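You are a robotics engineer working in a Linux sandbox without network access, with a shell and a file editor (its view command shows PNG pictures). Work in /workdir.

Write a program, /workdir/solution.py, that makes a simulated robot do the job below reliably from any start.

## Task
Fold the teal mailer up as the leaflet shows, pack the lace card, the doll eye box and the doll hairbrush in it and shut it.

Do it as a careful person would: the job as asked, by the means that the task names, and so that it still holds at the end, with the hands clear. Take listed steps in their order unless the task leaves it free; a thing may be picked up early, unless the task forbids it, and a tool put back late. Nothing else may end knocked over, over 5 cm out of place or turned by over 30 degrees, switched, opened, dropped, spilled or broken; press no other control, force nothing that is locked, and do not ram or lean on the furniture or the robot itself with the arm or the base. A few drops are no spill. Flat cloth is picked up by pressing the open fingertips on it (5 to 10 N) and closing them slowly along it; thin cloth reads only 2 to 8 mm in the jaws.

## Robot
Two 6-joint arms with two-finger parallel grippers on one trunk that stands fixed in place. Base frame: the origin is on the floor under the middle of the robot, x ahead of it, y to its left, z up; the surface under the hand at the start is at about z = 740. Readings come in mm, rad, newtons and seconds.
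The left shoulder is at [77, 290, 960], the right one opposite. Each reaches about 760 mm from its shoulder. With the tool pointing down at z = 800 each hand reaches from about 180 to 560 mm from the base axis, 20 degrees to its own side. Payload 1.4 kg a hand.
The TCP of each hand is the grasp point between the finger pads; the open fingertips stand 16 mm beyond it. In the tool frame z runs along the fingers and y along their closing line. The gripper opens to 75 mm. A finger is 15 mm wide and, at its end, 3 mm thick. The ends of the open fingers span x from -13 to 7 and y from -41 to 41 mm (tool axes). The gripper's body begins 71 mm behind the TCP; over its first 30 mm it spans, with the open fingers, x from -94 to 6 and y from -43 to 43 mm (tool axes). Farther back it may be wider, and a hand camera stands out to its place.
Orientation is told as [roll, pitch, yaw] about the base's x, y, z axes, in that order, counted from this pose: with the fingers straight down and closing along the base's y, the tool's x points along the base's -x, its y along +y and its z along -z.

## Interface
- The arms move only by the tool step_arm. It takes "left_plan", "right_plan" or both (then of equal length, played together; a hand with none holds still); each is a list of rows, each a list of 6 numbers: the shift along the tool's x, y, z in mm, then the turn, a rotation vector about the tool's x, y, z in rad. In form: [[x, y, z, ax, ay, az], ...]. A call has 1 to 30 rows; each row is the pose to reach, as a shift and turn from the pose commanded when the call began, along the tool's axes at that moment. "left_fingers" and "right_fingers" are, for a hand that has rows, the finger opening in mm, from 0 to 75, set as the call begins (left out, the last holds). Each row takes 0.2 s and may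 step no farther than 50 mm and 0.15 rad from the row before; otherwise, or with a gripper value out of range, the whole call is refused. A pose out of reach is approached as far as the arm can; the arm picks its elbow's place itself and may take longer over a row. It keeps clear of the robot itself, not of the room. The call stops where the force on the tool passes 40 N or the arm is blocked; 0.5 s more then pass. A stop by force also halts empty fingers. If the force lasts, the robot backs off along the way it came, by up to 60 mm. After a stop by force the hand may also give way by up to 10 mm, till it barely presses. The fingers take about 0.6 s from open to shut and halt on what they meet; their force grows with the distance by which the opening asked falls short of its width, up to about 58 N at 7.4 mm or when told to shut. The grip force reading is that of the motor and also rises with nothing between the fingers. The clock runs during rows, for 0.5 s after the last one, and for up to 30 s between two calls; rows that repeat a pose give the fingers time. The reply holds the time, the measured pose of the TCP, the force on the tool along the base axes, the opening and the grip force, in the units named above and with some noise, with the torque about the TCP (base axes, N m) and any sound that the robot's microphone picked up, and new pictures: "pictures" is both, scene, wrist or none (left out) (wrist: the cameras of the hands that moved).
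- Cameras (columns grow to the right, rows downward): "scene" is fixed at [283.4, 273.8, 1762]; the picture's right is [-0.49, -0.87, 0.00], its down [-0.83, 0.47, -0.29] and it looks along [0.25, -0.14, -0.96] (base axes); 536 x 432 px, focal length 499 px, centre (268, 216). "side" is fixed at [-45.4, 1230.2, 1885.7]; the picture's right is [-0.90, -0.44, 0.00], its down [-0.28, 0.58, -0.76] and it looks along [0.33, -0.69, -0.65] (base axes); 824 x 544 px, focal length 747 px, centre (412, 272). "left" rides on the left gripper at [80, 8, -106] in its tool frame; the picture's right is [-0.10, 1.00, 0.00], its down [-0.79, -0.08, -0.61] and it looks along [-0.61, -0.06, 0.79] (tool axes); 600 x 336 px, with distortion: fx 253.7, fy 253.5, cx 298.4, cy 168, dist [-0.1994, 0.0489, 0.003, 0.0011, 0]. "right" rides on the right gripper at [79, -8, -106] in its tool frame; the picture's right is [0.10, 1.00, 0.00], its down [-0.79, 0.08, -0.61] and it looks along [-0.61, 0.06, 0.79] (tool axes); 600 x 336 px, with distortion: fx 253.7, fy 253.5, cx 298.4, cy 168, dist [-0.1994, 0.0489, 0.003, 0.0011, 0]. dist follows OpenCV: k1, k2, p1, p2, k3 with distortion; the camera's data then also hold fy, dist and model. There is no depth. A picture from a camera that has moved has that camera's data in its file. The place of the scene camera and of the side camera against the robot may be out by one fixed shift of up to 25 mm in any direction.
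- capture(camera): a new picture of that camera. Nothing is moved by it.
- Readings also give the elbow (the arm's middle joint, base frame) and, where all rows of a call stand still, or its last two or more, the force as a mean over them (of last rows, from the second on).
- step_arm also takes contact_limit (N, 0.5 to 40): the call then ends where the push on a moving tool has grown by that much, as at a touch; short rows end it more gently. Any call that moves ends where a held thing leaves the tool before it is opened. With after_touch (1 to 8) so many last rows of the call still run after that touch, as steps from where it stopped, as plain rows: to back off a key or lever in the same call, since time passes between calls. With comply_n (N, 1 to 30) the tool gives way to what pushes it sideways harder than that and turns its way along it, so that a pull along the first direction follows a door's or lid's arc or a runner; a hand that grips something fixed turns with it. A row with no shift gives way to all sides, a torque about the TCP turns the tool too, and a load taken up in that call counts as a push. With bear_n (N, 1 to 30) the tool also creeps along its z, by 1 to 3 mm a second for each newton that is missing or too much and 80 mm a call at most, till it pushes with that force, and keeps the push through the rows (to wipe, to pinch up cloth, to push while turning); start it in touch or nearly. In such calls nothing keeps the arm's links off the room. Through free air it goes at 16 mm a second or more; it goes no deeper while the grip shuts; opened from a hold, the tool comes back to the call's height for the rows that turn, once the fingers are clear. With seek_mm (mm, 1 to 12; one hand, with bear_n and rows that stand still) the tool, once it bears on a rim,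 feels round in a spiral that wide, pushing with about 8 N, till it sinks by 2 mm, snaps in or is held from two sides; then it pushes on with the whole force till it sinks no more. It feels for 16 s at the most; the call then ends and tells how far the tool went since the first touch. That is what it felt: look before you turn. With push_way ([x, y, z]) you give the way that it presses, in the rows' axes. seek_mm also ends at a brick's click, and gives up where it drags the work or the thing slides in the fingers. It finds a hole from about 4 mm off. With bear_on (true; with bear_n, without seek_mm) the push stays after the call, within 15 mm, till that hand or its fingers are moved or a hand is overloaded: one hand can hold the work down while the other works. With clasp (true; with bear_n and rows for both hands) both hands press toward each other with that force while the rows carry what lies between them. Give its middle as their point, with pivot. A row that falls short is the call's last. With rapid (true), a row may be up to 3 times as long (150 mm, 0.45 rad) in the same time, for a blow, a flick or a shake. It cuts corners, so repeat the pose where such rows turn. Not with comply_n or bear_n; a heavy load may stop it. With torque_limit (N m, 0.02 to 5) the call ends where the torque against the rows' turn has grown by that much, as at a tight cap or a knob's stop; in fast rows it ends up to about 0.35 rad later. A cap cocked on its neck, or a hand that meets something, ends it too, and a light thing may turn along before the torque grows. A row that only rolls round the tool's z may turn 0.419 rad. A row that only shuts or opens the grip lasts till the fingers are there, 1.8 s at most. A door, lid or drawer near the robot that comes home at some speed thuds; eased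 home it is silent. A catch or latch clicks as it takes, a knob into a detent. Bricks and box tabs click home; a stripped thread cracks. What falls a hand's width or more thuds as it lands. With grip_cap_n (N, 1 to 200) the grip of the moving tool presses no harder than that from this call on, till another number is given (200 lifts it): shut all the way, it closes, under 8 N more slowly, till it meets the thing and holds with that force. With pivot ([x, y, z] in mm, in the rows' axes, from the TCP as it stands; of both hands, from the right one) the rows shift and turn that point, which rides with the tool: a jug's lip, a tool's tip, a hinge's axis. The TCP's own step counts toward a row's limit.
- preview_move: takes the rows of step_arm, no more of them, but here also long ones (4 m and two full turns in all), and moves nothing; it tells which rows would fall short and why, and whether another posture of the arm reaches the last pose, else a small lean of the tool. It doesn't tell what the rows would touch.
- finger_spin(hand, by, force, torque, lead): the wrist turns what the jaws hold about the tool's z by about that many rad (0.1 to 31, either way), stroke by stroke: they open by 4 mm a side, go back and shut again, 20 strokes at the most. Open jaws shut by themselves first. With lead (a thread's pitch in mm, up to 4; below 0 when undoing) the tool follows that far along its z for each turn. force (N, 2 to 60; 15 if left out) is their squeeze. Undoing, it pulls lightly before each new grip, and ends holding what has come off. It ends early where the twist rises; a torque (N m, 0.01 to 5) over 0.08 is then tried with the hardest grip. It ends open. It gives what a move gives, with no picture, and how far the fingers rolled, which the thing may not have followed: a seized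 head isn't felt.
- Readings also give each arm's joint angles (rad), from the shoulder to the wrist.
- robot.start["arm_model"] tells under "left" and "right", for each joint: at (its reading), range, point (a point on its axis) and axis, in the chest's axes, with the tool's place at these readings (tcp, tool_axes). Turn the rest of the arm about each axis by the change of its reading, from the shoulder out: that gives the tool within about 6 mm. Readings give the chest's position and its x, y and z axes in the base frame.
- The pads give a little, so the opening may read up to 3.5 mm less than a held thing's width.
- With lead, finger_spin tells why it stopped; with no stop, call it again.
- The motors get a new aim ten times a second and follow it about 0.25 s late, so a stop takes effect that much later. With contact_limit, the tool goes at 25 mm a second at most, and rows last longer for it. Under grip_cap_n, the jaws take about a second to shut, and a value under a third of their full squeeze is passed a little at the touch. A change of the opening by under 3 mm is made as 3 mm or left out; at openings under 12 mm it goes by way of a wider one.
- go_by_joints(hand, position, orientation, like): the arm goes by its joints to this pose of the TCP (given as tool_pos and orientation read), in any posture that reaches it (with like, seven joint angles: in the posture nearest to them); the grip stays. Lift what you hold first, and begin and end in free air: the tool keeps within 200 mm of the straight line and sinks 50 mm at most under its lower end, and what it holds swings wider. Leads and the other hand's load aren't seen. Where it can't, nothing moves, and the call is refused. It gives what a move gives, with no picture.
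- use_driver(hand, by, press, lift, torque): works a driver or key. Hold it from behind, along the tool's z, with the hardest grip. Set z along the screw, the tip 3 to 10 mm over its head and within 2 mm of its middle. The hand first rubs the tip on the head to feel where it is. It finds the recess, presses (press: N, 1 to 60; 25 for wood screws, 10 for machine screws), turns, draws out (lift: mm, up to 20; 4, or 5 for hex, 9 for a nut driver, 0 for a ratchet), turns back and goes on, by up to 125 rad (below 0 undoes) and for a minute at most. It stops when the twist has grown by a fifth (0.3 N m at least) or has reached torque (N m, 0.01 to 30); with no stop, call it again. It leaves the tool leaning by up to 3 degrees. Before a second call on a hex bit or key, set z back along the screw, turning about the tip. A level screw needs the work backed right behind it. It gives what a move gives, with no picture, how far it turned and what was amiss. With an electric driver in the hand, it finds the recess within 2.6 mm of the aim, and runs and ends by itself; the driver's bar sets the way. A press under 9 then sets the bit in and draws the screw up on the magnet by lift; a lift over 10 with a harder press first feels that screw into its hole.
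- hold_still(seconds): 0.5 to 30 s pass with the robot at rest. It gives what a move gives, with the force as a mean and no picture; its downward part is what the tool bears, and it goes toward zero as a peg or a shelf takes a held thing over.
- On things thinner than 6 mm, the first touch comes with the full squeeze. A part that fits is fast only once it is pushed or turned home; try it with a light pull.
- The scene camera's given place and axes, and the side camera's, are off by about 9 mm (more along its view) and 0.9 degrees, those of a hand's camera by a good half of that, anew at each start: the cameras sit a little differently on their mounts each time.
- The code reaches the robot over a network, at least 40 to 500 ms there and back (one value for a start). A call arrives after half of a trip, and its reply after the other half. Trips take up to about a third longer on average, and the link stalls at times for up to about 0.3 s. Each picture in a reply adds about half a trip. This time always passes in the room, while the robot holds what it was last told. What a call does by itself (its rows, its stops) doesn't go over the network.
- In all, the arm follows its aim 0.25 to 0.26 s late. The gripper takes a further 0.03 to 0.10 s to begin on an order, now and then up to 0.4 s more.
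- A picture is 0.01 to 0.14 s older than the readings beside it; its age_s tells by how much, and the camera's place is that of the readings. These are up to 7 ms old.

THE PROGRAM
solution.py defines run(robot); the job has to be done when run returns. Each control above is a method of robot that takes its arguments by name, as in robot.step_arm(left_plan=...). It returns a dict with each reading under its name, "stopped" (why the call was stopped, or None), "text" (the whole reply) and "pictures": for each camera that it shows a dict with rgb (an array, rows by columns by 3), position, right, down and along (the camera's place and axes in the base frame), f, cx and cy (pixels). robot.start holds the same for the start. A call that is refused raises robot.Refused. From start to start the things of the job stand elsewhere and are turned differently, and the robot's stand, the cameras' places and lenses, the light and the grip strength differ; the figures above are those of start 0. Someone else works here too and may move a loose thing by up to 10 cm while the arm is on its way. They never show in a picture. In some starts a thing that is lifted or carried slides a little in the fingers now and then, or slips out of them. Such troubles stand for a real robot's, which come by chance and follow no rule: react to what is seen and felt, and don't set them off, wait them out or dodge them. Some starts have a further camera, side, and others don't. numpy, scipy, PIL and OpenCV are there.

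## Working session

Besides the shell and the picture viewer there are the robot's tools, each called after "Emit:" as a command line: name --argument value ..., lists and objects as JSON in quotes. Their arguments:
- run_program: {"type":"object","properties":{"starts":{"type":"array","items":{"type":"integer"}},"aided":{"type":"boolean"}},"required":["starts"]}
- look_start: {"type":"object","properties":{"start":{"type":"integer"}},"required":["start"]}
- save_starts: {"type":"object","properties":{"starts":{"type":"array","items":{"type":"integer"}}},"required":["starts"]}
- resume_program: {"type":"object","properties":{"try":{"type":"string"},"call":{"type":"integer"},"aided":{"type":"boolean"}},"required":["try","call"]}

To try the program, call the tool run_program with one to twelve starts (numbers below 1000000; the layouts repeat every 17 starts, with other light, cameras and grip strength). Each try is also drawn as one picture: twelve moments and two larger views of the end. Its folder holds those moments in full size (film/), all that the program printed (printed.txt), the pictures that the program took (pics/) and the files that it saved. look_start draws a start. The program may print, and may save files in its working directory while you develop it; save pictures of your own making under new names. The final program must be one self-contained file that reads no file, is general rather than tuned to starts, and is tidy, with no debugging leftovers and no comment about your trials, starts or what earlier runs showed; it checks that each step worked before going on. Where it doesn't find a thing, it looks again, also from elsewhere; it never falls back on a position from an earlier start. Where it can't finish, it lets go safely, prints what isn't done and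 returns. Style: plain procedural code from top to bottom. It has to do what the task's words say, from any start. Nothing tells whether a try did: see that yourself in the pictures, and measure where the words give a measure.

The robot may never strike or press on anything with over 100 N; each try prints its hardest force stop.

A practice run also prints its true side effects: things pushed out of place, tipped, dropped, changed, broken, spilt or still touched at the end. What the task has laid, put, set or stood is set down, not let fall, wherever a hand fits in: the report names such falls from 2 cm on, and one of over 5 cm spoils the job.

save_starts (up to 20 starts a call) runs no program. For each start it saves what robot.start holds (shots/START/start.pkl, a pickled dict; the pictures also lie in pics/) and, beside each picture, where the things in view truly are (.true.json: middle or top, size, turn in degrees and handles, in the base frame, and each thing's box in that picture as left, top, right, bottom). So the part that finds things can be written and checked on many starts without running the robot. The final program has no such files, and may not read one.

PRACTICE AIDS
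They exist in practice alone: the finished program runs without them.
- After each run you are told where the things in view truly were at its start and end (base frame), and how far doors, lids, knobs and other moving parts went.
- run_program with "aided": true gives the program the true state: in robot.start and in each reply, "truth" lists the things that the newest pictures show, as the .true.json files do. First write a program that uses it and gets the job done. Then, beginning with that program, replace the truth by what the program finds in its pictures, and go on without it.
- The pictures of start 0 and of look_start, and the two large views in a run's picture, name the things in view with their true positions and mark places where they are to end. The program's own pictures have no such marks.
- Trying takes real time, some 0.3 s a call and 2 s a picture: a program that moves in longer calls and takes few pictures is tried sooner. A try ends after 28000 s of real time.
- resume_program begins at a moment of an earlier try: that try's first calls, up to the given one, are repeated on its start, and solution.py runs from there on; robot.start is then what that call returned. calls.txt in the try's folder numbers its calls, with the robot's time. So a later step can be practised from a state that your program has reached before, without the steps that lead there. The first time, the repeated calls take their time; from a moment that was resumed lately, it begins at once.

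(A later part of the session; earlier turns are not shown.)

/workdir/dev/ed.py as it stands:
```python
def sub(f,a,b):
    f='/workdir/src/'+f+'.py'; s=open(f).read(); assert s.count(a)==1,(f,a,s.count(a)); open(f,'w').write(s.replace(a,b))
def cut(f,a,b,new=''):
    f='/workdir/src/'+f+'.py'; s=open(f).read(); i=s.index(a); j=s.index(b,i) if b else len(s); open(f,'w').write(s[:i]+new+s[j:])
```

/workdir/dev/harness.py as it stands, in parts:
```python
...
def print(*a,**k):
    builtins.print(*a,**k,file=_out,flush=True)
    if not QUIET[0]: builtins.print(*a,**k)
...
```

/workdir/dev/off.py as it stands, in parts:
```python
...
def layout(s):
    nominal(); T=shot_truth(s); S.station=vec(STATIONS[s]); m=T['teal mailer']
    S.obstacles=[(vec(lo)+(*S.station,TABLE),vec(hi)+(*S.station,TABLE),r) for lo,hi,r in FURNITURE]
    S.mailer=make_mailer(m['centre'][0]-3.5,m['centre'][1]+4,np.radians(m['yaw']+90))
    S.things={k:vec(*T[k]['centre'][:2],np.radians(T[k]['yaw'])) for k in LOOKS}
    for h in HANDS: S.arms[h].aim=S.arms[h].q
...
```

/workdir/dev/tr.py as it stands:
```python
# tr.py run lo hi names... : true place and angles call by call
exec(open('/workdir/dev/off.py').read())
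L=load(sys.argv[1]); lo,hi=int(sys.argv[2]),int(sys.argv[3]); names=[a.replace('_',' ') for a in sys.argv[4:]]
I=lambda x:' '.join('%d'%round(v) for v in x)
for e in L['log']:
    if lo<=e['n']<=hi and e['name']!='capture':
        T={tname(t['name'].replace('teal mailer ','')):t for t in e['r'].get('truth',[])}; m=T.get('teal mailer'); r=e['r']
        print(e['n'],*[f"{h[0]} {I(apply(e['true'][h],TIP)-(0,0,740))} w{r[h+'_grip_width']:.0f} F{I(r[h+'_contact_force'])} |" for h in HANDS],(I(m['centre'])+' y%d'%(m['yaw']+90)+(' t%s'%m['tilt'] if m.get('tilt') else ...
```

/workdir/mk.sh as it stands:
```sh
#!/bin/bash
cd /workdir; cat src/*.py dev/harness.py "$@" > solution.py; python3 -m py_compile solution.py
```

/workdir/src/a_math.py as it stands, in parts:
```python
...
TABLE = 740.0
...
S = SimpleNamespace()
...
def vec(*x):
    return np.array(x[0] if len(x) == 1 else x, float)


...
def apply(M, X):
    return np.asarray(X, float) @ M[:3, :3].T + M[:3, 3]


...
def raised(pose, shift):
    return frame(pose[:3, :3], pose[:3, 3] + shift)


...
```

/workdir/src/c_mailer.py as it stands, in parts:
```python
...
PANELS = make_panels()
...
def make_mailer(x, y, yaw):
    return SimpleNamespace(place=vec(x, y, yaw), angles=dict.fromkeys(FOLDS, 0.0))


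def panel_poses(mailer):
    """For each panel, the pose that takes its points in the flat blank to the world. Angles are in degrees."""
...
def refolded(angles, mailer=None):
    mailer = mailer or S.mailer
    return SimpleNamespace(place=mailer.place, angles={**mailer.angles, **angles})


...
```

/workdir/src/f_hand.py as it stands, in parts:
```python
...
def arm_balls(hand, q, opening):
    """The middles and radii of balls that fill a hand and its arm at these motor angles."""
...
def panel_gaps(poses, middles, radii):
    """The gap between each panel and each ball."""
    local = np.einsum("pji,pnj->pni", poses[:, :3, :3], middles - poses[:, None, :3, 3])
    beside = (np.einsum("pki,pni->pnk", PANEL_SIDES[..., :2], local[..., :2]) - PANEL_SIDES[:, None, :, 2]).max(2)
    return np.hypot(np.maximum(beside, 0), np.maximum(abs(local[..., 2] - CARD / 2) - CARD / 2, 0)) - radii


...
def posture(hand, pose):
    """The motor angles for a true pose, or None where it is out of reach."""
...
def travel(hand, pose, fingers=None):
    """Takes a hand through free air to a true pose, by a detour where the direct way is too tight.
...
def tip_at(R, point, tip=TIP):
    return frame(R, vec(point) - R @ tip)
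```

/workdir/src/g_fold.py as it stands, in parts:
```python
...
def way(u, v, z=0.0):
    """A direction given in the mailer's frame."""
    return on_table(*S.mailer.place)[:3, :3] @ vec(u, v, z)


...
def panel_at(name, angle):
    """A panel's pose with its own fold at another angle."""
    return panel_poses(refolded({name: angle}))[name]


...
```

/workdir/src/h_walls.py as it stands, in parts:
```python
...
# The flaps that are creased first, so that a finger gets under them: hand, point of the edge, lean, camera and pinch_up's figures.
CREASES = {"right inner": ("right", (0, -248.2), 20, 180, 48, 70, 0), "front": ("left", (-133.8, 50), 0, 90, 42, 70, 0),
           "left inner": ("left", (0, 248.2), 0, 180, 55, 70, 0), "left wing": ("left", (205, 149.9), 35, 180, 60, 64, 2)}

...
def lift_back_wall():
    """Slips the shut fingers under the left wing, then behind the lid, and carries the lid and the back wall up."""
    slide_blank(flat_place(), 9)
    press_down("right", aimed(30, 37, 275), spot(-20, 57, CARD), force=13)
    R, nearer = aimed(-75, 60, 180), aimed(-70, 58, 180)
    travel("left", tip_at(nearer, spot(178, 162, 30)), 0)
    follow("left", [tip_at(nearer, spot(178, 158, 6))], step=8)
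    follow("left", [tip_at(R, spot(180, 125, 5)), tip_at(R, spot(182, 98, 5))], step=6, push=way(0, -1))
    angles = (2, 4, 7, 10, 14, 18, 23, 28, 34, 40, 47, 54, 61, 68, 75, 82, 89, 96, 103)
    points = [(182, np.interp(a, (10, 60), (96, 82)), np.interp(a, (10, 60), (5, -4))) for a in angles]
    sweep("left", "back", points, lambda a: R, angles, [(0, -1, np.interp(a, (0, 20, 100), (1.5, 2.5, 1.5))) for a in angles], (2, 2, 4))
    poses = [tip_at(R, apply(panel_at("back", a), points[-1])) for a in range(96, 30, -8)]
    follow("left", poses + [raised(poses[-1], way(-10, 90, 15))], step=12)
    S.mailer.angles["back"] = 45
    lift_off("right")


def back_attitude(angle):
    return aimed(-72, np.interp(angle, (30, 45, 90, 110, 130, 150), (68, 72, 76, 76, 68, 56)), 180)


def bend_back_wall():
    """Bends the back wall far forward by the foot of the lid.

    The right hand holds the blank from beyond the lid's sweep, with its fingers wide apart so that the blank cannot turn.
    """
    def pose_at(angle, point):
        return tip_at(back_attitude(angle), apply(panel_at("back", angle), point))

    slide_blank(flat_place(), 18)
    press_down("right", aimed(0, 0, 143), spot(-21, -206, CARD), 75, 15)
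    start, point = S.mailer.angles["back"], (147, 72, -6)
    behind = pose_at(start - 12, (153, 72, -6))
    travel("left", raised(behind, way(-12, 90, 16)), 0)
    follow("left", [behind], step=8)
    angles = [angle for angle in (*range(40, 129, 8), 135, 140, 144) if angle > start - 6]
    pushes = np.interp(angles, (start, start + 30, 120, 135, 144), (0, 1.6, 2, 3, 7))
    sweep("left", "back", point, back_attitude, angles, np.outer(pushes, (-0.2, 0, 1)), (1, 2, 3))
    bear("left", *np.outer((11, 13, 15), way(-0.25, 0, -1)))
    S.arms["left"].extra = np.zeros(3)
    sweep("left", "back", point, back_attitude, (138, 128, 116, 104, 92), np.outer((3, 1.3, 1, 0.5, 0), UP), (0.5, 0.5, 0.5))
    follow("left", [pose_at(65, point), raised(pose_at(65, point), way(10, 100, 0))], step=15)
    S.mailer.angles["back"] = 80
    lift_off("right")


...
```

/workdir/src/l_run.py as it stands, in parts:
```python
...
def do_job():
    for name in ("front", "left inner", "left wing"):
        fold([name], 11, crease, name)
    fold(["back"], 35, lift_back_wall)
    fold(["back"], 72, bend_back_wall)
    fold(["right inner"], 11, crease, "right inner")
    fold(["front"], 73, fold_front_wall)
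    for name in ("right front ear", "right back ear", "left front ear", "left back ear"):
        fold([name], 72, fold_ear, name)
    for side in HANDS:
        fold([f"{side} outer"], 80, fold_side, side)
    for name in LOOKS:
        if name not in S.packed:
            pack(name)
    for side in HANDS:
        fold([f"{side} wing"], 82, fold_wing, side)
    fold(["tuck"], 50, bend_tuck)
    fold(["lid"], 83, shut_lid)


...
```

```bash
cd /workdir && cat dev/off.py; cat dev/brief.sh; ls dev
```

```text
# offline access to the program's code
import sys; sys.path.insert(0,'/workdir/dev')
from util import rundir,load,wr,grid,proj,rect
import pickle,glob,copy,time
for _f in sorted(glob.glob('/workdir/src/*.py')): exec(compile(open(_f).read(),_f,'exec'))
np.set_printoptions(precision=1, suppress=True, linewidth=200)
FINGERTIP = HAND_BALLS[:, 2] > -10; S.caution=0; S.aside=np.zeros(3)
def nominal():
    d=pickle.load(open('/workdir/shots/0/start.pkl','rb'))
    S.stand=np.zeros(6); S.arms={h:make_arm(d,h) for h in HANDS}; S.obstacles=[]; S.reply=d; S.things={}
    for h in HANDS: S.arms[h].q=posture(h,PARKED[h]); S.arms[h].goal=PARKED[h]
def check(hand,pose,opening,angles=None,label='',skip=(),mate=None):
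    """prints reach margin and clearances of a pose"""
    if angles: S.mailer.angles.update(angles)
    arm=S.arms[hand]; q=posture(hand,pose)
    if q is None: print(label,'UNREACHABLE',pose[:3,3],pose[:3,2]*10); return None
    arm.q=q; arm.opening=opening; m,r=arm_balls(hand,q,opening); n=len(HAND_BALLS); body=np.r_[~FINGERTIP,np.ones(len(r)-n,bool)]
    g=panel_gaps(vec(list(panel_poses(S.mailer).values())),m[body],r[body]).min(1); names=list(PANELS)
    o=[i for i in np.argsort(g) if names[i] not in skip][:2]
    mm,mr=arm_balls(other(hand),S.arms[other(hand)].q,S.arms[other(hand)].opening)
    mg=np.minimum(q-arm.limits[:,0],arm.limits[:,1]-q)
    print(label,'q',np.degrees(q).round().astype(int),'lim %d'%np.degrees(mg.min()),'table %d'%(m[body,2]-r[body]-TABLE).min(),'plat %d'%box_gaps(PLATFORM,m[:-3],r[:-3]).min(),'mate %d'%(cdist(m,mm)-r[:,None]-mr).min(),' '.join('%s %d'%(names[i],g[i]) for i in o),'ymin %d'%(m[:n+3,1]-r[:n+3]).min() if hand=='right' else '')
    return q
def held(name,angles,point,pointing,side):
    m=SimpleNamespace(place=S.mailer.place,angles={**S.mailer.angles,**angles})
    return panel_poses(m)[name]@frame(attitude(vec(pointing),vec(side)),point)
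def stats(hand,pose,opening):
    arm=S.arms[hand]; q=posture(hand,pose)
    if q is None: return None
    m,r=arm_balls(hand,q,opening); n=len(HAND_BALLS); body=np.r_[HAND_BALLS[:,2]<-35,np.ones(len(r)-n,bool)]
    return np.degrees(np.minimum(q-arm.limits[:,0],arm.limits[:,1]-q).min()),(m[body,2]-r[body]-TABLE).min(),box_gaps(PLATFORM,m[:-3],r[:-3]).min()
def search(LB,spots,idx,n=3,hand='right',heads=range(30,121,15),leans=(25,38,50,57)):
  for u,v in spots:
    res=[]
    for hd in heads:
     for lean in leans:
      for c in range(0,360,30):
        pose=resting(aimed(hd,lean,c),spot(u,v,CARD)); st=stats(hand,pose,0)
        if st is None or st[0]<15 or st[1]<12 or st[2]<35: continue
        m,r=arm_balls(hand,posture(hand,pose),0); keep=np.r_[~FINGERTIP,np.ones(len(r)-len(FINGERTIP),bool)]
        g=min(panel_gaps(P,m[keep],r[keep])[idx].min() for P,_ in LB); g2=min((cdist(m,lm)-r[:,None]-lr).min() for _,(lm,lr) in LB)
        res.append((int(min(g,g2-5)),u,v,hd,lean,c,np.round(st),int(g),int(g2)))
    res.sort(key=lambda r:-r[0]); [print(r) for r in res[:n]]
def shot(hand,pose,op=0): return (vec(list(panel_poses(S.mailer).values())),arm_balls(hand,posture(hand,pose),op))
def gaps(shots,skip={}):
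    """shots: list of (angles, {hand:(pose,opening)}); returns dict of worst gaps"""
    out={}
    def put(k,v): out[k]=min(out.get(k,999),v)
    names=list(PANELS)
    for ang,hands in shots:
        P=vec(list(panel_poses(SimpleNamespace(place=S.mailer.place,angles={**S.mailer.angles,**ang})).values())); B={}
        G={}
        for h,(pose,op,*push) in hands.items():
            arm=S.arms[h]; key=(h,pose.tobytes(),op)
            if key not in CACHE:
                q=posture(h,pose); CACHE[key]=None if q is None else (q,arm_balls(h,q,op))
                if q is not None: arm.q=q
            if CACHE[key] is None: put(h+' reach',-99); continue
            q,(m,r)=CACHE[key]; B[h]=(m,r); n=len(HAND_BALLS); aim=q
            if push:
                M,ax,pt=forward(arm,q); aim=q+np.cross(ax,apply(M,TIP)-pt)@push[0]/1000/STIFFNESS
                ma,ra=arm_balls(h,aim,op); put(h+' plat aim',box_gaps(PLATFORM,ma[:-3],ra[:-3]).min()-20); put(h+' lim aim',np.degrees(np.minimum(aim-arm.limits[:,0],arm.limits[:,1]-aim).min())+5)
            G[h]=guarded_balls(h,aim)
            put(h+' lim',np.degrees(np.minimum(q-arm.limits[:,0],arm.limits[:,1]-q).min()))
            body=np.r_[HAND_BALLS[:,2]<-35,np.ones(len(r)-n,bool)]
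            put(h+' table',(m[body,2]-r[body]-TABLE).min()); put(h+' plat',box_gaps(PLATFORM,m[:-3],r[:-3]).min()-20)
            for k,b in OBST.items(): put(h+' '+k,box_gaps(b,m,r).min()-8)
            g=panel_gaps(P,m,r)
            for i,nm in enumerate(names): put(h+':'+nm,(g[i][body].min()+5 if nm in skip.get(h,()) else g[i].min()))
        if len(B)==2: put('guard',balls_gap(G['left'],G['right'])+5); put('mate',(cdist(B['left'][0],B['right'][0])-B['left'][1][:,None]-B['right'][1]).min())
    return out
CACHE={}; OBST={}
def worst(g,n=5): return ' '.join('%s %d;'%(k,v) for k,v in sorted(g.items(),key=lambda kv:kv[1])[:n])
def climb(f,x,step,n=300,seed=0,lo=None,hi=None):
    rnd=np.random.default_rng(seed); x=vec(x); step=vec(step)
    def sc(x):
        v=vec(list(f(x).values())); return -4*np.log(np.exp(-np.clip(v,-99,200)/4).sum())
    b=sc(x)
    for i in range(n):
        y=x+step*rnd.normal(size=len(x))*(rnd.random(len(x))<.4)*(1-.7*i/n)
        if lo is not None: y=np.clip(y,lo,hi)
        s=sc(y)
        if s>b: x,b=y,s
    CACHE.clear(); return x,b

def dev_view(v):
    v=copy.copy(v); return develop(v,[arm_balls(h,v.qs[h],v.openings[h]) for h in HANDS])
def tname(k): return k.replace(' wall top',' top').replace(' wall','').replace('lid wing','wing').replace('tuck flap','tuck')
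def overlay(v,cam=None,mailer=None,s=2,reach=1.5):
    cam=v.camera if cam is None else cam; mailer=mailer or S.mailer
    im=(255*(v.picture['rgb']/255)**.8*(.7+.3*v.free[...,None])).astype(np.uint8); im=cv2.resize(im,None,fx=s,fy=s,interpolation=cv2.INTER_CUBIC)
    for nm,P in panel_poses(mailer).items():
        o=PANELS[nm].outline; Q=np.vstack([np.linspace(a,b,8) for a,b in zip(o,np.roll(o,-1,0))]); Q=apply(P,np.c_[Q,np.full(len(Q),CARD/2)])
        if (unit(Q-cam[:3,3])@cam[:3,2]).min()>.4: cv2.polylines(im,[np.round((project(v.picture,cam,Q)+.5)*s-.5).astype(np.int32)],True,(255,0,255),1)
    r=find_rims(v,cam,mailer,reach)
    for p,t in zip(r.seen,r.trust): cv2.circle(im,np.round((p+.5)*s-.5).astype(int).tolist(),1,(255,255,0) if t==1 else (255,0,0),-1)
    return im[::-1,::-1] if v.name in HANDS else im
def shot_truth(s):
    import json
    T={}
    for f in glob.glob(f'/workdir/shots/{s}/pics/*.true.json'):
        dd=json.load(open(f)); dd=dd if isinstance(dd,list) else dd.get('things',dd)
        for t in dd: T[t['name']]=t
    return T
STATIONS=[(525,-258),(425,-208),(475,-208),(475,-208),(475,-408),(475,-358),(425,-258),(475,-258),(475,-258),(525,-308),(475,-208),(525,-308),(525,-408),(425,-208),(425,-208),(425,-308),(425,-358)]
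def layout(s):
    nominal(); T=shot_truth(s); S.station=vec(STATIONS[s]); m=T['teal mailer']
    S.obstacles=[(vec(lo)+(*S.station,TABLE),vec(hi)+(*S.station,TABLE),r) for lo,hi,r in FURNITURE]
    S.mailer=make_mailer(m['centre'][0]-3.5,m['centre'][1]+4,np.radians(m['yaw']+90))
    S.things={k:vec(*T[k]['centre'][:2],np.radians(T[k]['yaw'])) for k in LOOKS}
    for h in HANDS: S.arms[h].aim=S.arms[h].q
BOXED=dict(front=88,back=88,**{f'{s} {n}':90 for s in SIDES for n in ('outer','top','inner','front ear','back ear')},**{'left wing':27})
def from_run(run,ck=None):
    d=rundir(run)
    vars(S).update(pickle.load(open(d+f'/ck_{ck}.pkl','rb')) if ck else pickle.load(open(d+'/log.pkl','rb'))['S'])
    for a in S.arms.values(): a.usable=a.limits.copy(); a.usable[2,0]=np.radians(21)
def at_call(run,n):
    e=[e for e in load(run)['log'] if e['n']==n][0]
    for h in HANDS: a=S.arms[h]; a.q=e['q'][h]; a.aim=e['aim'][h]; a.opening=e['r'][h+'_grip_width']
def why(hand,q,opening=0):
    m,r=arm_balls(hand,q,opening); mate=S.arms[other(hand)]; g=panel_gaps(vec(list(panel_poses(S.mailer).values())),m,r).min(1)
    d={'table':(m[:,2]-TABLE-r).min(),**dict(zip(PANELS,g)),**{n:(cdist(thing_balls(n,p),m)-r).min()-THING_BALL for n,p in S.things.items()},'mate':balls_gap((m,r),arm_balls(other(hand),mate.q,mate.opening))-10,
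       'guard':balls_gap(guarded_balls(hand,q),guarded_balls(other(hand),mate.aim))+10,'plat':box_gaps(PLATFORM,m[:-3],r[:-3]).min()-15,**{f'obst{i}':box_gaps(b,m,r).min() for i,b in enumerate(S.obstacles)}}
    return worst(d,5)
#!/bin/bash
# brief.sh RUN : the notable lines of each start
for d in runs/$1_start*; do echo "== $d"; grep -E "Backing|STOPPED|REACH|TROUBLE|Not fin|END|Trace|Error|ready|sure|TILT" $d/out.txt | cut -c1-200; done
bot.py
brief.sh
cr.py
dry.py
e1.py
e10.py
e11.py
e12.py
e13.py
e14.py
e15.py
e16.py
e17.py
e18.py
e19.py
e2.py
e3.py
e4.py
e5.py
e6.py
e7.py
e8.py
e9.py
ed.py
fit0.py
fit1.py
fit2.py
harness.py
kin.py
lg.py
off.py
scan.py
show.py
touch.py
tr.py
util.py
x.py
```

```bash
cd /workdir && cat > tmp/b1.py <<'EOF'
import sys; sys.path.insert(0,'dev')
from off import *
layout(11); S.things={}; S.mailer=make_mailer(379,113,0)
def pose_at(angle, point): return tip_at(back_attitude(angle), apply(panel_at("back", angle), point))
def wing(pose,back):
    q=posture('left',pose)
    if q is None: return 'unreach'
    m,r=arm_balls('left',q,0); P=panel_poses(refolded({'back':back}))
    g=panel_gaps(vec(list(P.values())),m,r).min(1); n=list(PANELS)
    return 'w%d l%d t%d e%d'%(g[n.index('left wing')],g[n.index('lid')],(m[:,2]-r-TABLE).min(),g[n.index('left back ear')])
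for w in (22,30):
  S.mailer.angles.update({'left wing':w,'front':17,'left inner':24})
  for start in (38,45,52,65):
    for u,da,off in ((153,12,(-12,90,16)),(150,14,(0,90,0)),(150,14,(0,70,0)),(150,18,(0,70,0)),(147,18,(0,70,0)),(150,14,(10,70,0))):
        b=pose_at(start-da,(u,72,-6))
        print(w,start,u,da,off,[wing(raised(b,t*way(*off)),start) for t in (0,.25,.5,.75,1)])
EOF
python3 tmp/b1.py
```

```text
22 38 153 12 (-12, 90, 16) ['w-5 l7 t29 e6', 'w6 l14 t33 e10', 'w16 l28 t37 e13', 'w24 l50 t41 e17', 'w38 l72 t45 e27']
22 38 150 14 (0, 90, 0) ['w-3 l8 t25 e3', 'w11 l20 t25 e10', 'w27 l34 t25 e15', 'w39 l54 t25 e24', 'w52 l75 t25 e32']
22 38 150 14 (0, 70, 0) ['w-3 l8 t25 e3', 'w7 l17 t25 e8', 'w20 l27 t25 e12', 'w31 l40 t25 e18', 'w40 l56 t25 e25']
22 38 150 18 (0, 70, 0) ['w-3 l12 t19 e5', 'w11 l23 t19 e10', 'w24 l31 t19 e14', 'w36 l44 t19 e21', 'w45 l59 t19 e27']
22 38 147 18 (0, 70, 0) ['w-3 l12 t18 e3', 'w12 l22 t18 e7', 'w25 l30 t18 e12', 'w36 l43 t18 e18', 'w45 l58 t18 e24']
22 38 150 14 (10, 70, 0) ['w-3 l8 t25 e3', 'w7 l19 t25 e10', 'w20 l29 t25 e17', 'w33 l43 t25 e25', 'w44 l59 t25 e34']
22 45 153 12 (-12, 90, 16) ['w-4 l7 t37 e8', 'w4 l13 t41 e12', 'w15 l28 t45 e15', 'w23 l50 t49 e19', 'w36 l72 t53 e30']
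22 45 150 14 (0, 90, 0) ['w-3 l8 t34 e5', 'w9 l20 t34 e11', 'w26 l34 t34 e16', 'w38 l54 t34 e24', 'w52 l75 t34 e32']
22 45 150 14 (0, 70, 0) ['w-3 l8 t34 e5', 'w6 l17 t34 e9', 'w19 l26 t34 e14', 'w30 l40 t34 e19', 'w40 l56 t34 e25']
22 45 150 18 (0, 70, 0) ['w-2 l12 t29 e7', 'w10 l22 t29 e12', 'w22 l31 t29 e16', 'w36 l43 t29 e22', 'w45 l58 t29 e28']
22 45 147 18 (0, 70, 0) ['w-2 l11 t28 e4', 'w11 l21 t28 e9', 'w23 l30 t28 e13', 'w36 l43 t28 e19', 'w45 l58 t28 e25']
22 45 150 14 (10, 70, 0) ['w-3 l8 t34 e5', 'w7 l18 t34 e12', 'w19 l29 t34 e19', 'w33 l43 t34 e26', 'w44 l59 t34 e34']
22 52 153 12 (-12, 90, 16) ['w-4 l7 t43 e9', 'w5 l13 t47 e14', 'w15 l28 t51 e16', 'w22 l50 t55 e21', 'w35 l72 t59 e32']
22 52 150 14 (0, 90, 0) ['w-5 l9 t40 e6', 'w11 l19 t40 e12', 'w26 l34 t40 e17', 'w38 l54 t40 e24', 'w51 l75 t40 e32']
22 52 150 14 (0, 70, 0) ['w-5 l9 t40 e6', 'w7 l17 t40 e10', 'w20 l26 t40 e15', 'w30 l40 t40 e20', 'w39 l56 t40 e25']
22 52 150 18 (0, 70, 0) ['w-6 l13 t37 e8', 'w8 l22 t37 e13', 'w23 l30 t37 e17', 'w35 l43 t37 e23', 'w44 l58 t37 e28']
22 52 147 18 (0, 70, 0) ['w-5 l12 t35 e6', 'w9 l21 t35 e10', 'w23 l30 t35 e15', 'w35 l42 t35 e20', 'w44 l58 t35 e26']
22 52 150 14 (10, 70, 0) ['w-5 l9 t40 e6', 'w9 l18 t40 e13', 'w21 l29 t40 e20', 'w34 l43 t40 e27', 'w45 l59 t40 e35']
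22 65 153 12 (-12, 90, 16) ['w-4 l8 t55 e12', 'w7 l13 t59 e17', 'w16 l28 t63 e20', 'w22 l50 t67 e24', 'w33 l72 t71 e37']
22 65 150 14 (0, 90, 0) ['w-4 l10 t51 e9', 'w13 l19 t51 e14', 'w27 l33 t51 e19', 'w37 l53 t51 e25', 'w50 l75 t51 e32']
22 65 150 14 (0, 70, 0) ['w-4 l10 t51 e9', 'w11 l17 t51 e13', 'w21 l26 t51 e17', 'w30 l40 t51 e20', 'w38 l56 t51 e25']
22 65 150 18 (0, 70, 0) ['w-1 l14 t47 e11', 'w13 l22 t47 e15', 'w26 l30 t47 e19', 'w35 l43 t47 e24', 'w43 l58 t47 e29']
22 65 147 18 (0, 70, 0) ['w-2 l14 t45 e8', 'w13 l21 t45 e12', 'w26 l29 t45 e17', 'w35 l42 t45 e22', 'w43 l58 t45 e27']
22 65 150 14 (10, 70, 0) ['w-4 l10 t51 e9', 'w13 l19 t51 e15', 'w24 l29 t51 e21', 'w36 l43 t51 e28', 'w45 l59 t51 e35']
30 38 153 12 (-12, 90, 16) ['w-1 l7 t29 e6', 'w10 l14 t33 e10', 'w20 l28 t37 e13', 'w29 l50 t41 e17', 'w43 l72 t45 e27']
30 38 150 14 (0, 90, 0) ['w0 l8 t25 e3', 'w15 l20 t25 e10', 'w31 l34 t25 e15', 'w43 l54 t25 e24', 'w57 l75 t25 e32']
30 38 150 14 (0, 70, 0) ['w0 l8 t25 e3', 'w12 l17 t25 e8', 'w25 l27 t25 e12', 'w35 l40 t25 e18', 'w44 l56 t25 e25']
30 38 150 18 (0, 70, 0) ['w2 l12 t19 e5', 'w16 l23 t19 e10', 'w29 l31 t19 e14', 'w40 l44 t19 e21', 'w49 l59 t19 e27']
30 38 147 18 (0, 70, 0) ['w2 l12 t18 e3', 'w16 l22 t18 e7', 'w29 l30 t18 e12', 'w39 l43 t18 e18', 'w49 l58 t18 e24']
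30 38 150 14 (10, 70, 0) ['w0 l8 t25 e3', 'w12 l19 t25 e10', 'w25 l29 t25 e17', 'w38 l43 t25 e25', 'w49 l59 t25 e34']
30 45 153 12 (-12, 90, 16) ['w-2 l7 t37 e8', 'w10 l13 t41 e12', 'w20 l28 t45 e15', 'w28 l50 t49 e19', 'w41 l72 t53 e30']
30 45 150 14 (0, 90, 0) ['w-1 l8 t34 e5', 'w15 l20 t34 e11', 'w30 l34 t34 e16', 'w42 l54 t34 e24', 'w57 l75 t34 e32']
30 45 150 14 (0, 70, 0) ['w-1 l8 t34 e5', 'w11 l17 t34 e9', 'w24 l26 t34 e14', 'w34 l40 t34 e19', 'w44 l56 t34 e25']
30 45 150 18 (0, 70, 0) ['w-1 l12 t29 e7', 'w13 l22 t29 e12', 'w28 l31 t29 e16', 'w39 l43 t29 e22', 'w49 l58 t29 e28']
30 45 147 18 (0, 70, 0) ['w0 l11 t28 e4', 'w14 l21 t28 e9', 'w28 l30 t28 e13', 'w39 l43 t28 e19', 'w49 l58 t28 e25']
30 45 150 14 (10, 70, 0) ['w-1 l8 t34 e5', 'w11 l18 t34 e12', 'w25 l29 t34 e19', 'w39 l43 t34 e26', 'w49 l59 t34 e34']
30 52 153 12 (-12, 90, 16) ['w-3 l7 t43 e9', 'w11 l13 t47 e14', 'w20 l28 t51 e16', 'w27 l50 t55 e21', 'w40 l72 t59 e32']
30 52 150 14 (0, 90, 0) ['w-3 l9 t40 e6', 'w17 l19 t40 e12', 'w30 l34 t40 e17', 'w42 l54 t40 e24', 'w56 l75 t40 e32']
30 52 150 14 (0, 70, 0) ['w-3 l9 t40 e6', 'w13 l17 t40 e10', 'w25 l26 t40 e15', 'w34 l40 t40 e20', 'w43 l56 t40 e25']
30 52 150 18 (0, 70, 0) ['w-2 l13 t37 e8', 'w12 l22 t37 e13', 'w29 l30 t37 e17', 'w39 l43 t37 e23', 'w48 l58 t37 e28']
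30 52 147 18 (0, 70, 0) ['w-1 l12 t35 e6', 'w13 l21 t35 e10', 'w29 l30 t35 e15', 'w38 l42 t35 e20', 'w48 l58 t35 e26']
30 52 150 14 (10, 70, 0) ['w-3 l9 t40 e6', 'w13 l18 t40 e13', 'w27 l29 t40 e20', 'w39 l43 t40 e27', 'w49 l59 t40 e35']
30 65 153 12 (-12, 90, 16) ['w1 l8 t55 e12', 'w12 l13 t59 e17', 'w20 l28 t63 e20', 'w27 l50 t67 e24', 'w39 l72 t71 e37']
30 65 150 14 (0, 90, 0) ['w3 l10 t51 e9', 'w19 l19 t51 e14', 'w29 l33 t51 e19', 'w41 l53 t51 e25', 'w55 l75 t51 e32']
30 65 150 14 (0, 70, 0) ['w3 l10 t51 e9', 'w16 l17 t51 e13', 'w24 l26 t51 e17', 'w33 l40 t51 e20', 'w43 l56 t51 e25']
30 65 150 18 (0, 70, 0) ['w6 l14 t47 e11', 'w20 l22 t47 e15', 'w30 l30 t47 e19', 'w38 l43 t47 e24', 'w48 l58 t47 e29']
30 65 147 18 (0, 70, 0) ['w6 l14 t45 e8', 'w19 l21 t45 e12', 'w29 l29 t45 e17', 'w38 l42 t45 e22', 'w47 l58 t45 e27']
30 65 150 14 (10, 70, 0) ['w3 l10 t51 e9', 'w19 l19 t51 e15', 'w28 l29 t51 e21', 'w39 l43 t51 e28', 'w50 l59 t51 e35']
```

```bash
cd /workdir && python3 - <<'EOF'
import sys; sys.path.insert(0,'dev')
from ed import *
sub('h_walls' if False else 'g_fold','xxxx','xxxx') if False else None
import glob
f=[p for p in glob.glob('src/*.py') if 'def bend_back_wall' in open(p).read()][0]; print(f)
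n=f[4:-3]
sub(n,'''    behind = pose_at(start - 12, (153, 72, -6))
    travel("left", raised(behind, way(-12, 90, 16)), 0)''','''    behind = pose_at(start - 17, (150, 72, -6))
    travel("left", raised(behind, way(0, 75)), 0)''')
sub(n,'raised(poses[-1], way(-10, 90, 15))','raised(poses[-1], way(5, 90))')
sub(n,'("right", (0, -248.2), 20, 180, 48, 70, 0)','("right", (0, -248.2), 26, 180, 48, 70, 0)')
EOF
cat > dev/x.py <<'EOF'
STOP[0]=lambda:S.mailer.angles['front']>70
EOF
./mk.sh dev/x.py; cat runs/100_start11/out.txt | cut -c1-220 | head -60
```

```text
src/h_walls.py
  find card:s77(-3 4 0) card:r82(-3 3 0) card:r71(-3 -0 0)  box:s71(-6 5 -1)  box:r80(-4 3 1)  box:r87(-6 0 1) rush:s86(-4 5 0) rush:r91(-3 2 0) rush:r91(-4 1 0)
ready 24 station 523 -301 ck 98
  pick[104] c0.0 p29 t0 w44 card:r70(-1 3 -1)
clear_way t202 (425 145 -23) off -6 2 0 s94  ck 121
  find card:r28(240 323 -12) card:s73(-3 3 1)  box:r27(126 288 73)  box:s71(-6 5 -1) rush:r18(177 400 -95) rush:s86(-4 5 0)
slide_bla t239 (381 109 -2) off -5 2 1 s96  ck 139
fold t272 (381 109 -2) off -5 2 1 s94 Rinner=15/16 ck 160
fold t300 (380 109 -2) off -5 2 1 s94 front=17/17 ck 179
fold t334 (380 109 -2) off -5 2 1 s95 Linner=22/22 ck 200
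fold t369 (379 109 -2) off -6 3 0 s94 Lwing=28/27 ck 221
fold t474 (310 92 16) off -5 2 1 s21,87 back=73/73 lift_b~9 bend_b~20 ck 285
  sure 287 70 103
  sure 291 18 102
  at 291 ['fold_front_wall', 'slide_blank', 'drag', 'press_down', 'make_sure'] Backing off: the mailer is not where it was
fold t504 (308 93 16) off -6 2 1 s91 front=15/16 back=64/64 ck 302
  sure 304 71 105
  sure 308 27 101
  at 308 ['fold_front_wall', 'slide_blank', 'drag', 'press_down', 'make_sure'] Backing off: the mailer is not where it was
fold t532 (309 93 16) off -5 2 -0 s91 front=16/16 ck 319
  sure 321 71 104
  sure 325 20 102
  at 325 ['fold_front_wall', 'slide_blank', 'drag', 'press_down', 'make_sure'] Backing off: the mailer is not where it was
fold t559 (307 93 16) off -6 2 -0 s90 front=17/16 ck 336
  sure 338 71 106
  sure 342 25 104
  at 342 ['fold_front_wall', 'slide_blank', 'drag', 'press_down', 'make_sure'] Backing off: the mailer is not where it was
fold t586 (306 94 16) off -6 2 0 s90 front=16/16 ck 353
  sure 355 69 104
  sure 359 20 102
  at 359 ['fold_front_wall', 'slide_blank', 'drag', 'press_down', 'make_sure'] Backing off: the mailer is not where it was
fold t614 (306 94 16) off -6 2 0 s91 front=16/16 ck 370
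  at 370 ['do_job', 'do_job', 'fold'] Backing off: the mailer's front would not fold
Not finished: the mailer's front would not fold
real 288 cpu 39 sim 616.3
```

Emit:
run_program --starts '[11,16]' --aided true

```text
start 11: the program ran to its end; ended at 686 s after 394 calls; force stops 0; side effects: none; picture: runs/101_start11/film.png
truly, at the start (base frame, mm): teal mailer middle [431.0, 143.0, 741.0], turned -113.0 degrees; lace card middle [478.0, -139.0, 748.0], turned -8.0 degrees; teal mailer inside top [434.0, 141.0, 743.0], turned -113.0 degrees; doll eye box middle [678.0, -121.0, 748.0], turned 117.0 degrees; doll hairbrush middle [604.0, -234.0, 748.0], turned -163.0 degrees; teal mailer right front ear middle [293.0, 69.0, 741.0], turned to -0.0 degrees (shut 90.0, open 0.0); teal mailer front wall middle [341.0, 182.0, 741.0], turned to 0.0 degrees (shut 90.0, open 0.0); pinned hair strip middle [385.0, -308.0, 756.0], turned 180.0 degrees; teal mailer right outer wall middle [377.0, 19.0, 741.0], turned to -0.0 degrees (shut 90.0, open 0.0); teal mailer right inner wall middle [346.0, -54.0, 741.0], turned to 0.0 degrees (shut 90.0, open 0.0); pinned hair strip middle [441.0, -308.0, 756.0], turned -180.0 degrees; teal mailer right wall top middle [361.0, -18.0, 741.0], turned to 0.0 degrees (shut 90.0, open 0.0); pinned hair strip middle [497.0, -308.0, 756.0], turned -180.0 degrees; teal mailer left front ear middle [390.0, 294.0, 741.0], turned to -0.0 degrees (shut 90.0, open 0.0); teal mailer right back ear middle [471.0, -8.0, 741.0], turned to 0.0 degrees (shut 90.0, open 0.0); teal mailer back wall middle [521.0, 104.0, 741.0], turned to -0.0 degrees (shut 90.0, open 0.0)
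truly, at the end (base frame, mm): teal mailer middle [399.0, 115.0, 741.0], turned -92.0 degrees; lace card middle [530.0, -158.0, 748.0], turned 16.0 degrees; teal mailer inside top [403.0, 115.0, 743.0], turned -92.0 degrees; doll eye box middle [678.0, -121.0, 748.0], turned 117.0 degrees; doll hairbrush middle [604.0, -234.0, 748.0], turned -163.0 degrees; teal mailer left lid wing middle [479.0, 223.0, 874.0], turned to 28.2 degrees (shut 90.0, open 0.0); teal mailer right lid wing middle [484.0, -3.0, 872.0], turned to 0.1 degrees (shut 90.0, open 0.0); teal mailer left front ear middle [333.0, 240.0, 776.0], turned to -1.9 degrees (shut 90.0, open 0.0); teal mailer right front ear middle [324.0, -5.0, 775.0], turned to -5.9 degrees (shut 90.0, open 0.0); teal mailer tuck flap middle [507.0, 111.0, 962.0], turned to 0.1 degrees (shut 90.0, open 0.0); teal mailer left inner wall middle [406.0, 326.0, 756.0], turned to 21.6 degrees (shut 90.0, open 0.0); teal mailer lid middle [488.0, 112.0, 872.0], turned to 0.7 degrees (shut 90.0, open 0.0); teal mailer right inner wall middle [392.0, -98.0, 751.0], turned to 14.5 degrees (shut 90.0, open 0.0); teal mailer right back ear middle [467.0, -10.0, 775.0], turned to -7.6 degrees (shut 90.0, open 0.0); teal mailer left back ear middle [475.0, 235.0, 775.0], turned to -7.6 degrees (shut 90.0, open 0.0); teal mailer left wall top middle [404.0, 290.0, 742.0], turned to 0.0 degrees (shut 90.0, open 0.0)
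truly, parts that move: teal mailer right front ear turns from 90 (shut) to 0 (open) degrees: -0 at the start, -19.5 to 0.6 on the way, -5.9 at the end; teal mailer front wall turns from 90 (shut) to 0 (open) degrees: 0 at the start, -0.3 to 143.9 on the way, 78.9 at the end; teal mailer right outer wall turns from 90 (shut) to 0 (open) degrees: -0 at the start, -0.1 to 2.2 on the way, 0.1 at the end; teal mailer right inner wall turns from 90 (shut) to 0 (open) degrees: 0 at the start, 0 to 44.9 on the way, 14.5 at the end; teal mailer right wall top turns from 90 (shut) to 0 (open) degrees: 0 at the start, -2.1 to 2.6 on the way, 0.1 at the end; teal mailer left front ear turns from 90 (shut) to 0 (open) degrees: -0 at the start, -15.5 to 1.1 on the way, -1.9 at the end; teal mailer right back ear turns from 90 (shut) to 0 (open) degrees: 0 at the start, -20.4 to 0 on the way, -7.6 at the end; teal mailer back wall turns from 90 (shut) to 0 (open) degrees: -0 at the start, -0.1 to 146.2 on the way, 77.6 at the end
real 298 cpu 36 sim 686.3

start 16: the program ran to its end; ended at 722 s after 398 calls; force stops 0; side effects: none; picture: runs/101_start16/film.png
truly, at the start (base frame, mm): teal mailer middle [369.0, 112.0, 741.0], turned -122.0 degrees; lace card middle [321.0, -270.0, 748.0], turned 26.0 degrees; teal mailer inside top [372.0, 110.0, 743.0], turned -122.0 degrees; doll eye box middle [355.0, -187.0, 748.0], turned -105.0 degrees; doll hairbrush middle [542.0, -216.0, 748.0], turned -110.0 degrees; teal mailer right front ear middle [222.0, 58.0, 741.0], turned to -0.0 degrees (shut 90.0, open 0.0); teal mailer right outer wall middle [298.0, -3.0, 741.0], turned to -0.0 degrees (shut 90.0, open 0.0); teal mailer right wall top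 middle [277.0, -37.0, 741.0], turned to 0.0 degrees (shut 90.0, open 0.0); teal mailer right inner wall middle [256.0, -70.0, 741.0], turned to 0.0 degrees (shut 90.0, open 0.0); teal mailer front wall middle [285.0, 163.0, 741.0], turned to 0.0 degrees (shut 90.0, open 0.0); teal mailer right back ear middle [387.0, -43.0, 741.0], turned to 0.0 degrees (shut 90.0, open 0.0); pinned hair strip middle [341.0, -358.0, 756.0], turned -180.0 degrees; pinned hair strip middle [397.0, -358.0, 756.0], turned -180.0 degrees; teal mailer right lid wing middle [474.0, -87.0, 741.0], turned to 0.0 degrees (shut 90.0, open 0.0); pinned hair strip middle [285.0, -358.0, 756.0], turned 180.0 degrees; teal mailer back wall middle [452.0, 61.0, 741.0], turned to -0.0 degrees (shut 90.0, open 0.0)
truly, at the end (base frame, mm): teal mailer middle [388.0, 114.0, 741.0], turned -90.0 degrees; lace card middle [321.0, -270.0, 748.0], turned 26.0 degrees; teal mailer inside top [392.0, 114.0, 743.0], turned -90.0 degrees; doll eye box middle [430.0, -255.0, 748.0], turned -172.0 degrees; doll hairbrush middle [542.0, -216.0, 748.0], turned -110.0 degrees; teal mailer left lid wing middle [466.0, 225.0, 874.0], turned to 27.7 degrees (shut 90.0, open 0.0); teal mailer right lid wing middle [477.0, -1.0, 872.0], turned to 0.1 degrees (shut 90.0, open 0.0); teal mailer left front ear middle [321.0, 237.0, 776.0], turned to -0.9 degrees (shut 90.0, open 0.0); teal mailer right front ear middle [316.0, -8.0, 776.0], turned to -5.6 degrees (shut 90.0, open 0.0); teal mailer tuck flap middle [497.0, 113.0, 962.0], turned to 0.1 degrees (shut 90.0, open 0.0); teal mailer lid middle [478.0, 113.0, 871.0], turned to 0.6 degrees (shut 90.0, open 0.0); teal mailer left inner wall middle [390.0, 325.0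, 755.0], turned to 22.0 degrees (shut 90.0, open 0.0); teal mailer right back ear middle [460.0, -9.0, 775.0], turned to -7.9 degrees (shut 90.0, open 0.0); teal mailer right inner wall middle [386.0, -99.0, 751.0], turned to 15.7 degrees (shut 90.0, open 0.0); teal mailer left back ear middle [462.0, 236.0, 775.0], turned to -7.9 degrees (shut 90.0, open 0.0); teal mailer right wall top middle [386.0, -61.0, 742.0], turned to 0.1 degrees (shut 90.0, open 0.0)
truly, parts that move: teal mailer right front ear turns from 90 (shut) to 0 (open) degrees: -0 at the start, -18.8 to 0.8 on the way, -5.6 at the end; teal mailer right outer wall turns from 90 (shut) to 0 (open) degrees: -0 at the start, -0.1 to 2.1 on the way, 0 at the end; teal mailer right wall top turns from 90 (shut) to 0 (open) degrees: 0 at the start, -1.1 to 2.1 on the way, 0.1 at the end; teal mailer right inner wall turns from 90 (shut) to 0 (open) degrees: 0 at the start, 0 to 45 on the way, 15.7 at the end; teal mailer front wall turns from 90 (shut) to 0 (open) degrees: 0 at the start, 0 to 143.6 on the way, 79.2 at the end; teal mailer right back ear turns from 90 (shut) to 0 (open) degrees: 0 at the start, -21.2 to 0 on the way, -7.9 at the end; teal mailer right lid wing turns from 90 (shut) to 0 (open) degrees: 0 at the start, 0 to 0.2 on the way, 0.1 at the end; teal mailer back wall turns from 90 (shut) to 0 (open) degrees: -0 at the start, -0.2 to 146.5 on the way, 77.4 at the end
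real 317 cpu 38 sim 721.7
```

```bash
cd /workdir && for s in 11 16; do cut -c1-200 runs/101_start$s/out.txt | grep -v '^  find'; done; cat dev/show.py
```

```text
ready 24 station 523 -301 ck 98
  pick[104] c0.0 p29 t0 w44 card:r70(-1 3 1)
clear_way t200 (425 145 -23) off -6 2 -0 s94  ck 121
slide_bla t236 (382 110 -2) off -5 3 0 s95  ck 139
fold t263 (382 110 -2) off -5 3 0 s95 front=16/17 ck 157
fold t296 (382 109 -2) off -5 2 0 s95 Linner=22/23 ck 178
fold t330 (380 108 -2) off -5 2 0 s94 Lwing=28/27 ck 199
fold t405 (376 101 -7) off -5 3 0 s94 back=43/43 lift_b~9 ck 237
slide_bla t440 (379 114 0) off -5 2 0 s93  ck 256
fold t509 (368 115 3) off -5 2 0 s82 back=81/80 LBear=-0/-8 RBear=-0/-8 bend_b~9 ck 296
slide_bla t551 (381 111 1) off -6 3 1 s89 LBear=-0/-8 RBear=-0/-8 ck 316
fold t584 (382 110 1) off -5 2 1 s89 LBear=-0/-8 RBear=-1/-8 Rinner=13/14 ck 337
slide_bla t626 (390 117 0) off -5 2 0 s91 LBear=-1/-8 RBear=-1/-8 ck 357
fold t684 (393 117 -2) off -6 2 0 s92 front=80/79 LBear=-1/-8 RFear=0/-6 RBear=-1/-8 raise_~10 fold_f~4 ck 394
real 298 cpu 36 sim 686.3
ready 24 station 433 -352 ck 98
  pick[108] c0.0 p29 t0 w40  box:r66(9 3 -2)
clear_way t207 (373 114 -31) off 4 2 1 s96  ck 124
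slide_bla t261 (374 114 -6) off 4 2 0 s100  ck 147
slide_bla t293 (377 112 1) off 4 2 -0 s100  ck 165
fold t322 (377 112 1) off 4 2 -0 s100 front=14/14 ck 185
fold t355 (377 112 1) off 4 2 -0 s99 Linner=22/23 ck 204
fold t389 (377 111 1) off 4 1 -0 s100 Lwing=28/28 ck 224
fold t467 (373 105 -4) off 4 2 0 s96 back=45/44 lift_b~5 ck 262
fold t540 (358 108 -0) off 5 2 -0 s93 back=81/81 LBear=0/-8 RBear=0/-8 bend_b~9 ck 302
slide_bla t584 (380 113 0) off 4 2 0 s94 LBear=-0/-8 RBear=-0/-8 ck 322
fold t616 (381 113 0) off 5 2 0 s95 LBear=-0/-8 RBear=-0/-8 Rinner=13/16 ck 341
slide_bla t659 (391 116 -0) off 5 2 -0 s95 LBear=-0/-8 RBear=-1/-8 ck 361
fold t719 (392 116 -0) off 4 2 -0 s95 front=80/79 LBear=-1/-8 RFear=-0/-6 RBear=-1/-8 raise_~4 fold_f~4 ck 398
real 317 cpu 38 sim 721.7
import sys; sys.path.insert(0,'/workdir/dev')
from util import *
if __name__=='__main__':
    # show.py run cols scale crop(x0,y0,x1,y1|-) n | lo-hi[:cam] ...
    V=load(sys.argv[1])['views']; cols=int(sys.argv[2]); sc=float(sys.argv[3]); crop=sys.argv[4]; ims=[]
    for a in sys.argv[5:]:
        r=a.split(':'); lo,hi=map(int,(r[0].split('-')*2)[:2])
        for v in V:
            if lo<=v.n<=hi and (len(r)<2 or v.name in r[1]):
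                im=v.picture['rgb']
                if v.name in('left','right'): im=im[::-1,::-1]
                if crop!='-': x0,y0,x1,y1=map(int,crop.split(',')); im=im[y0:y1,x0:x1]
                im=cv2.resize(im,None,fx=sc,fy=sc,interpolation=cv2.INTER_CUBIC if sc>1 else cv2.INTER_AREA); im=(255*(im/255)**.8).astype(np.uint8)
                cv2.putText(im,f'{v.n} {v.name}',(3,14),0,.5,(255,255,0),1); ims.append(im)
    wr('a',grid(ims,cols))
```

```bash
cd /workdir && python3 dev/show.py 100.11 2 1 - 286-292 && python3 dev/tr.py 100.11 284 292 back lid 2>&1 | cut -c1-220
```

```text
285 l 338 269 231 w0 F2 0 1 | r 337 -52 229 w0 F3 2 1 | 315 90 741 y15 lid=0 
286 l 265 233 27 w0 F-1 2 1 | r 337 -52 229 w0 F3 3 1 | 315 90 741 y15 back=73 lid=0 
288 l 267 232 7 w0 F1 0 1 | r 337 -51 228 w0 F3 2 2 | 315 90 741 y15 back=73 lid=0 
289 l 268 235 -1 w0 F0 0 4 | r 337 -51 228 w0 F3 3 1 | 314 91 744 y15 t12 back=69 
290 l 268 235 -2 w0 F0 0 4 | r 347 -48 29 w0 F2 1 1 | 314 91 745 y15 t12 
292 l 268 235 -2 w0 F-1 0 3 | r 347 -48 29 w0 F1 0 0 | 314 91 745 y15 t13 
```

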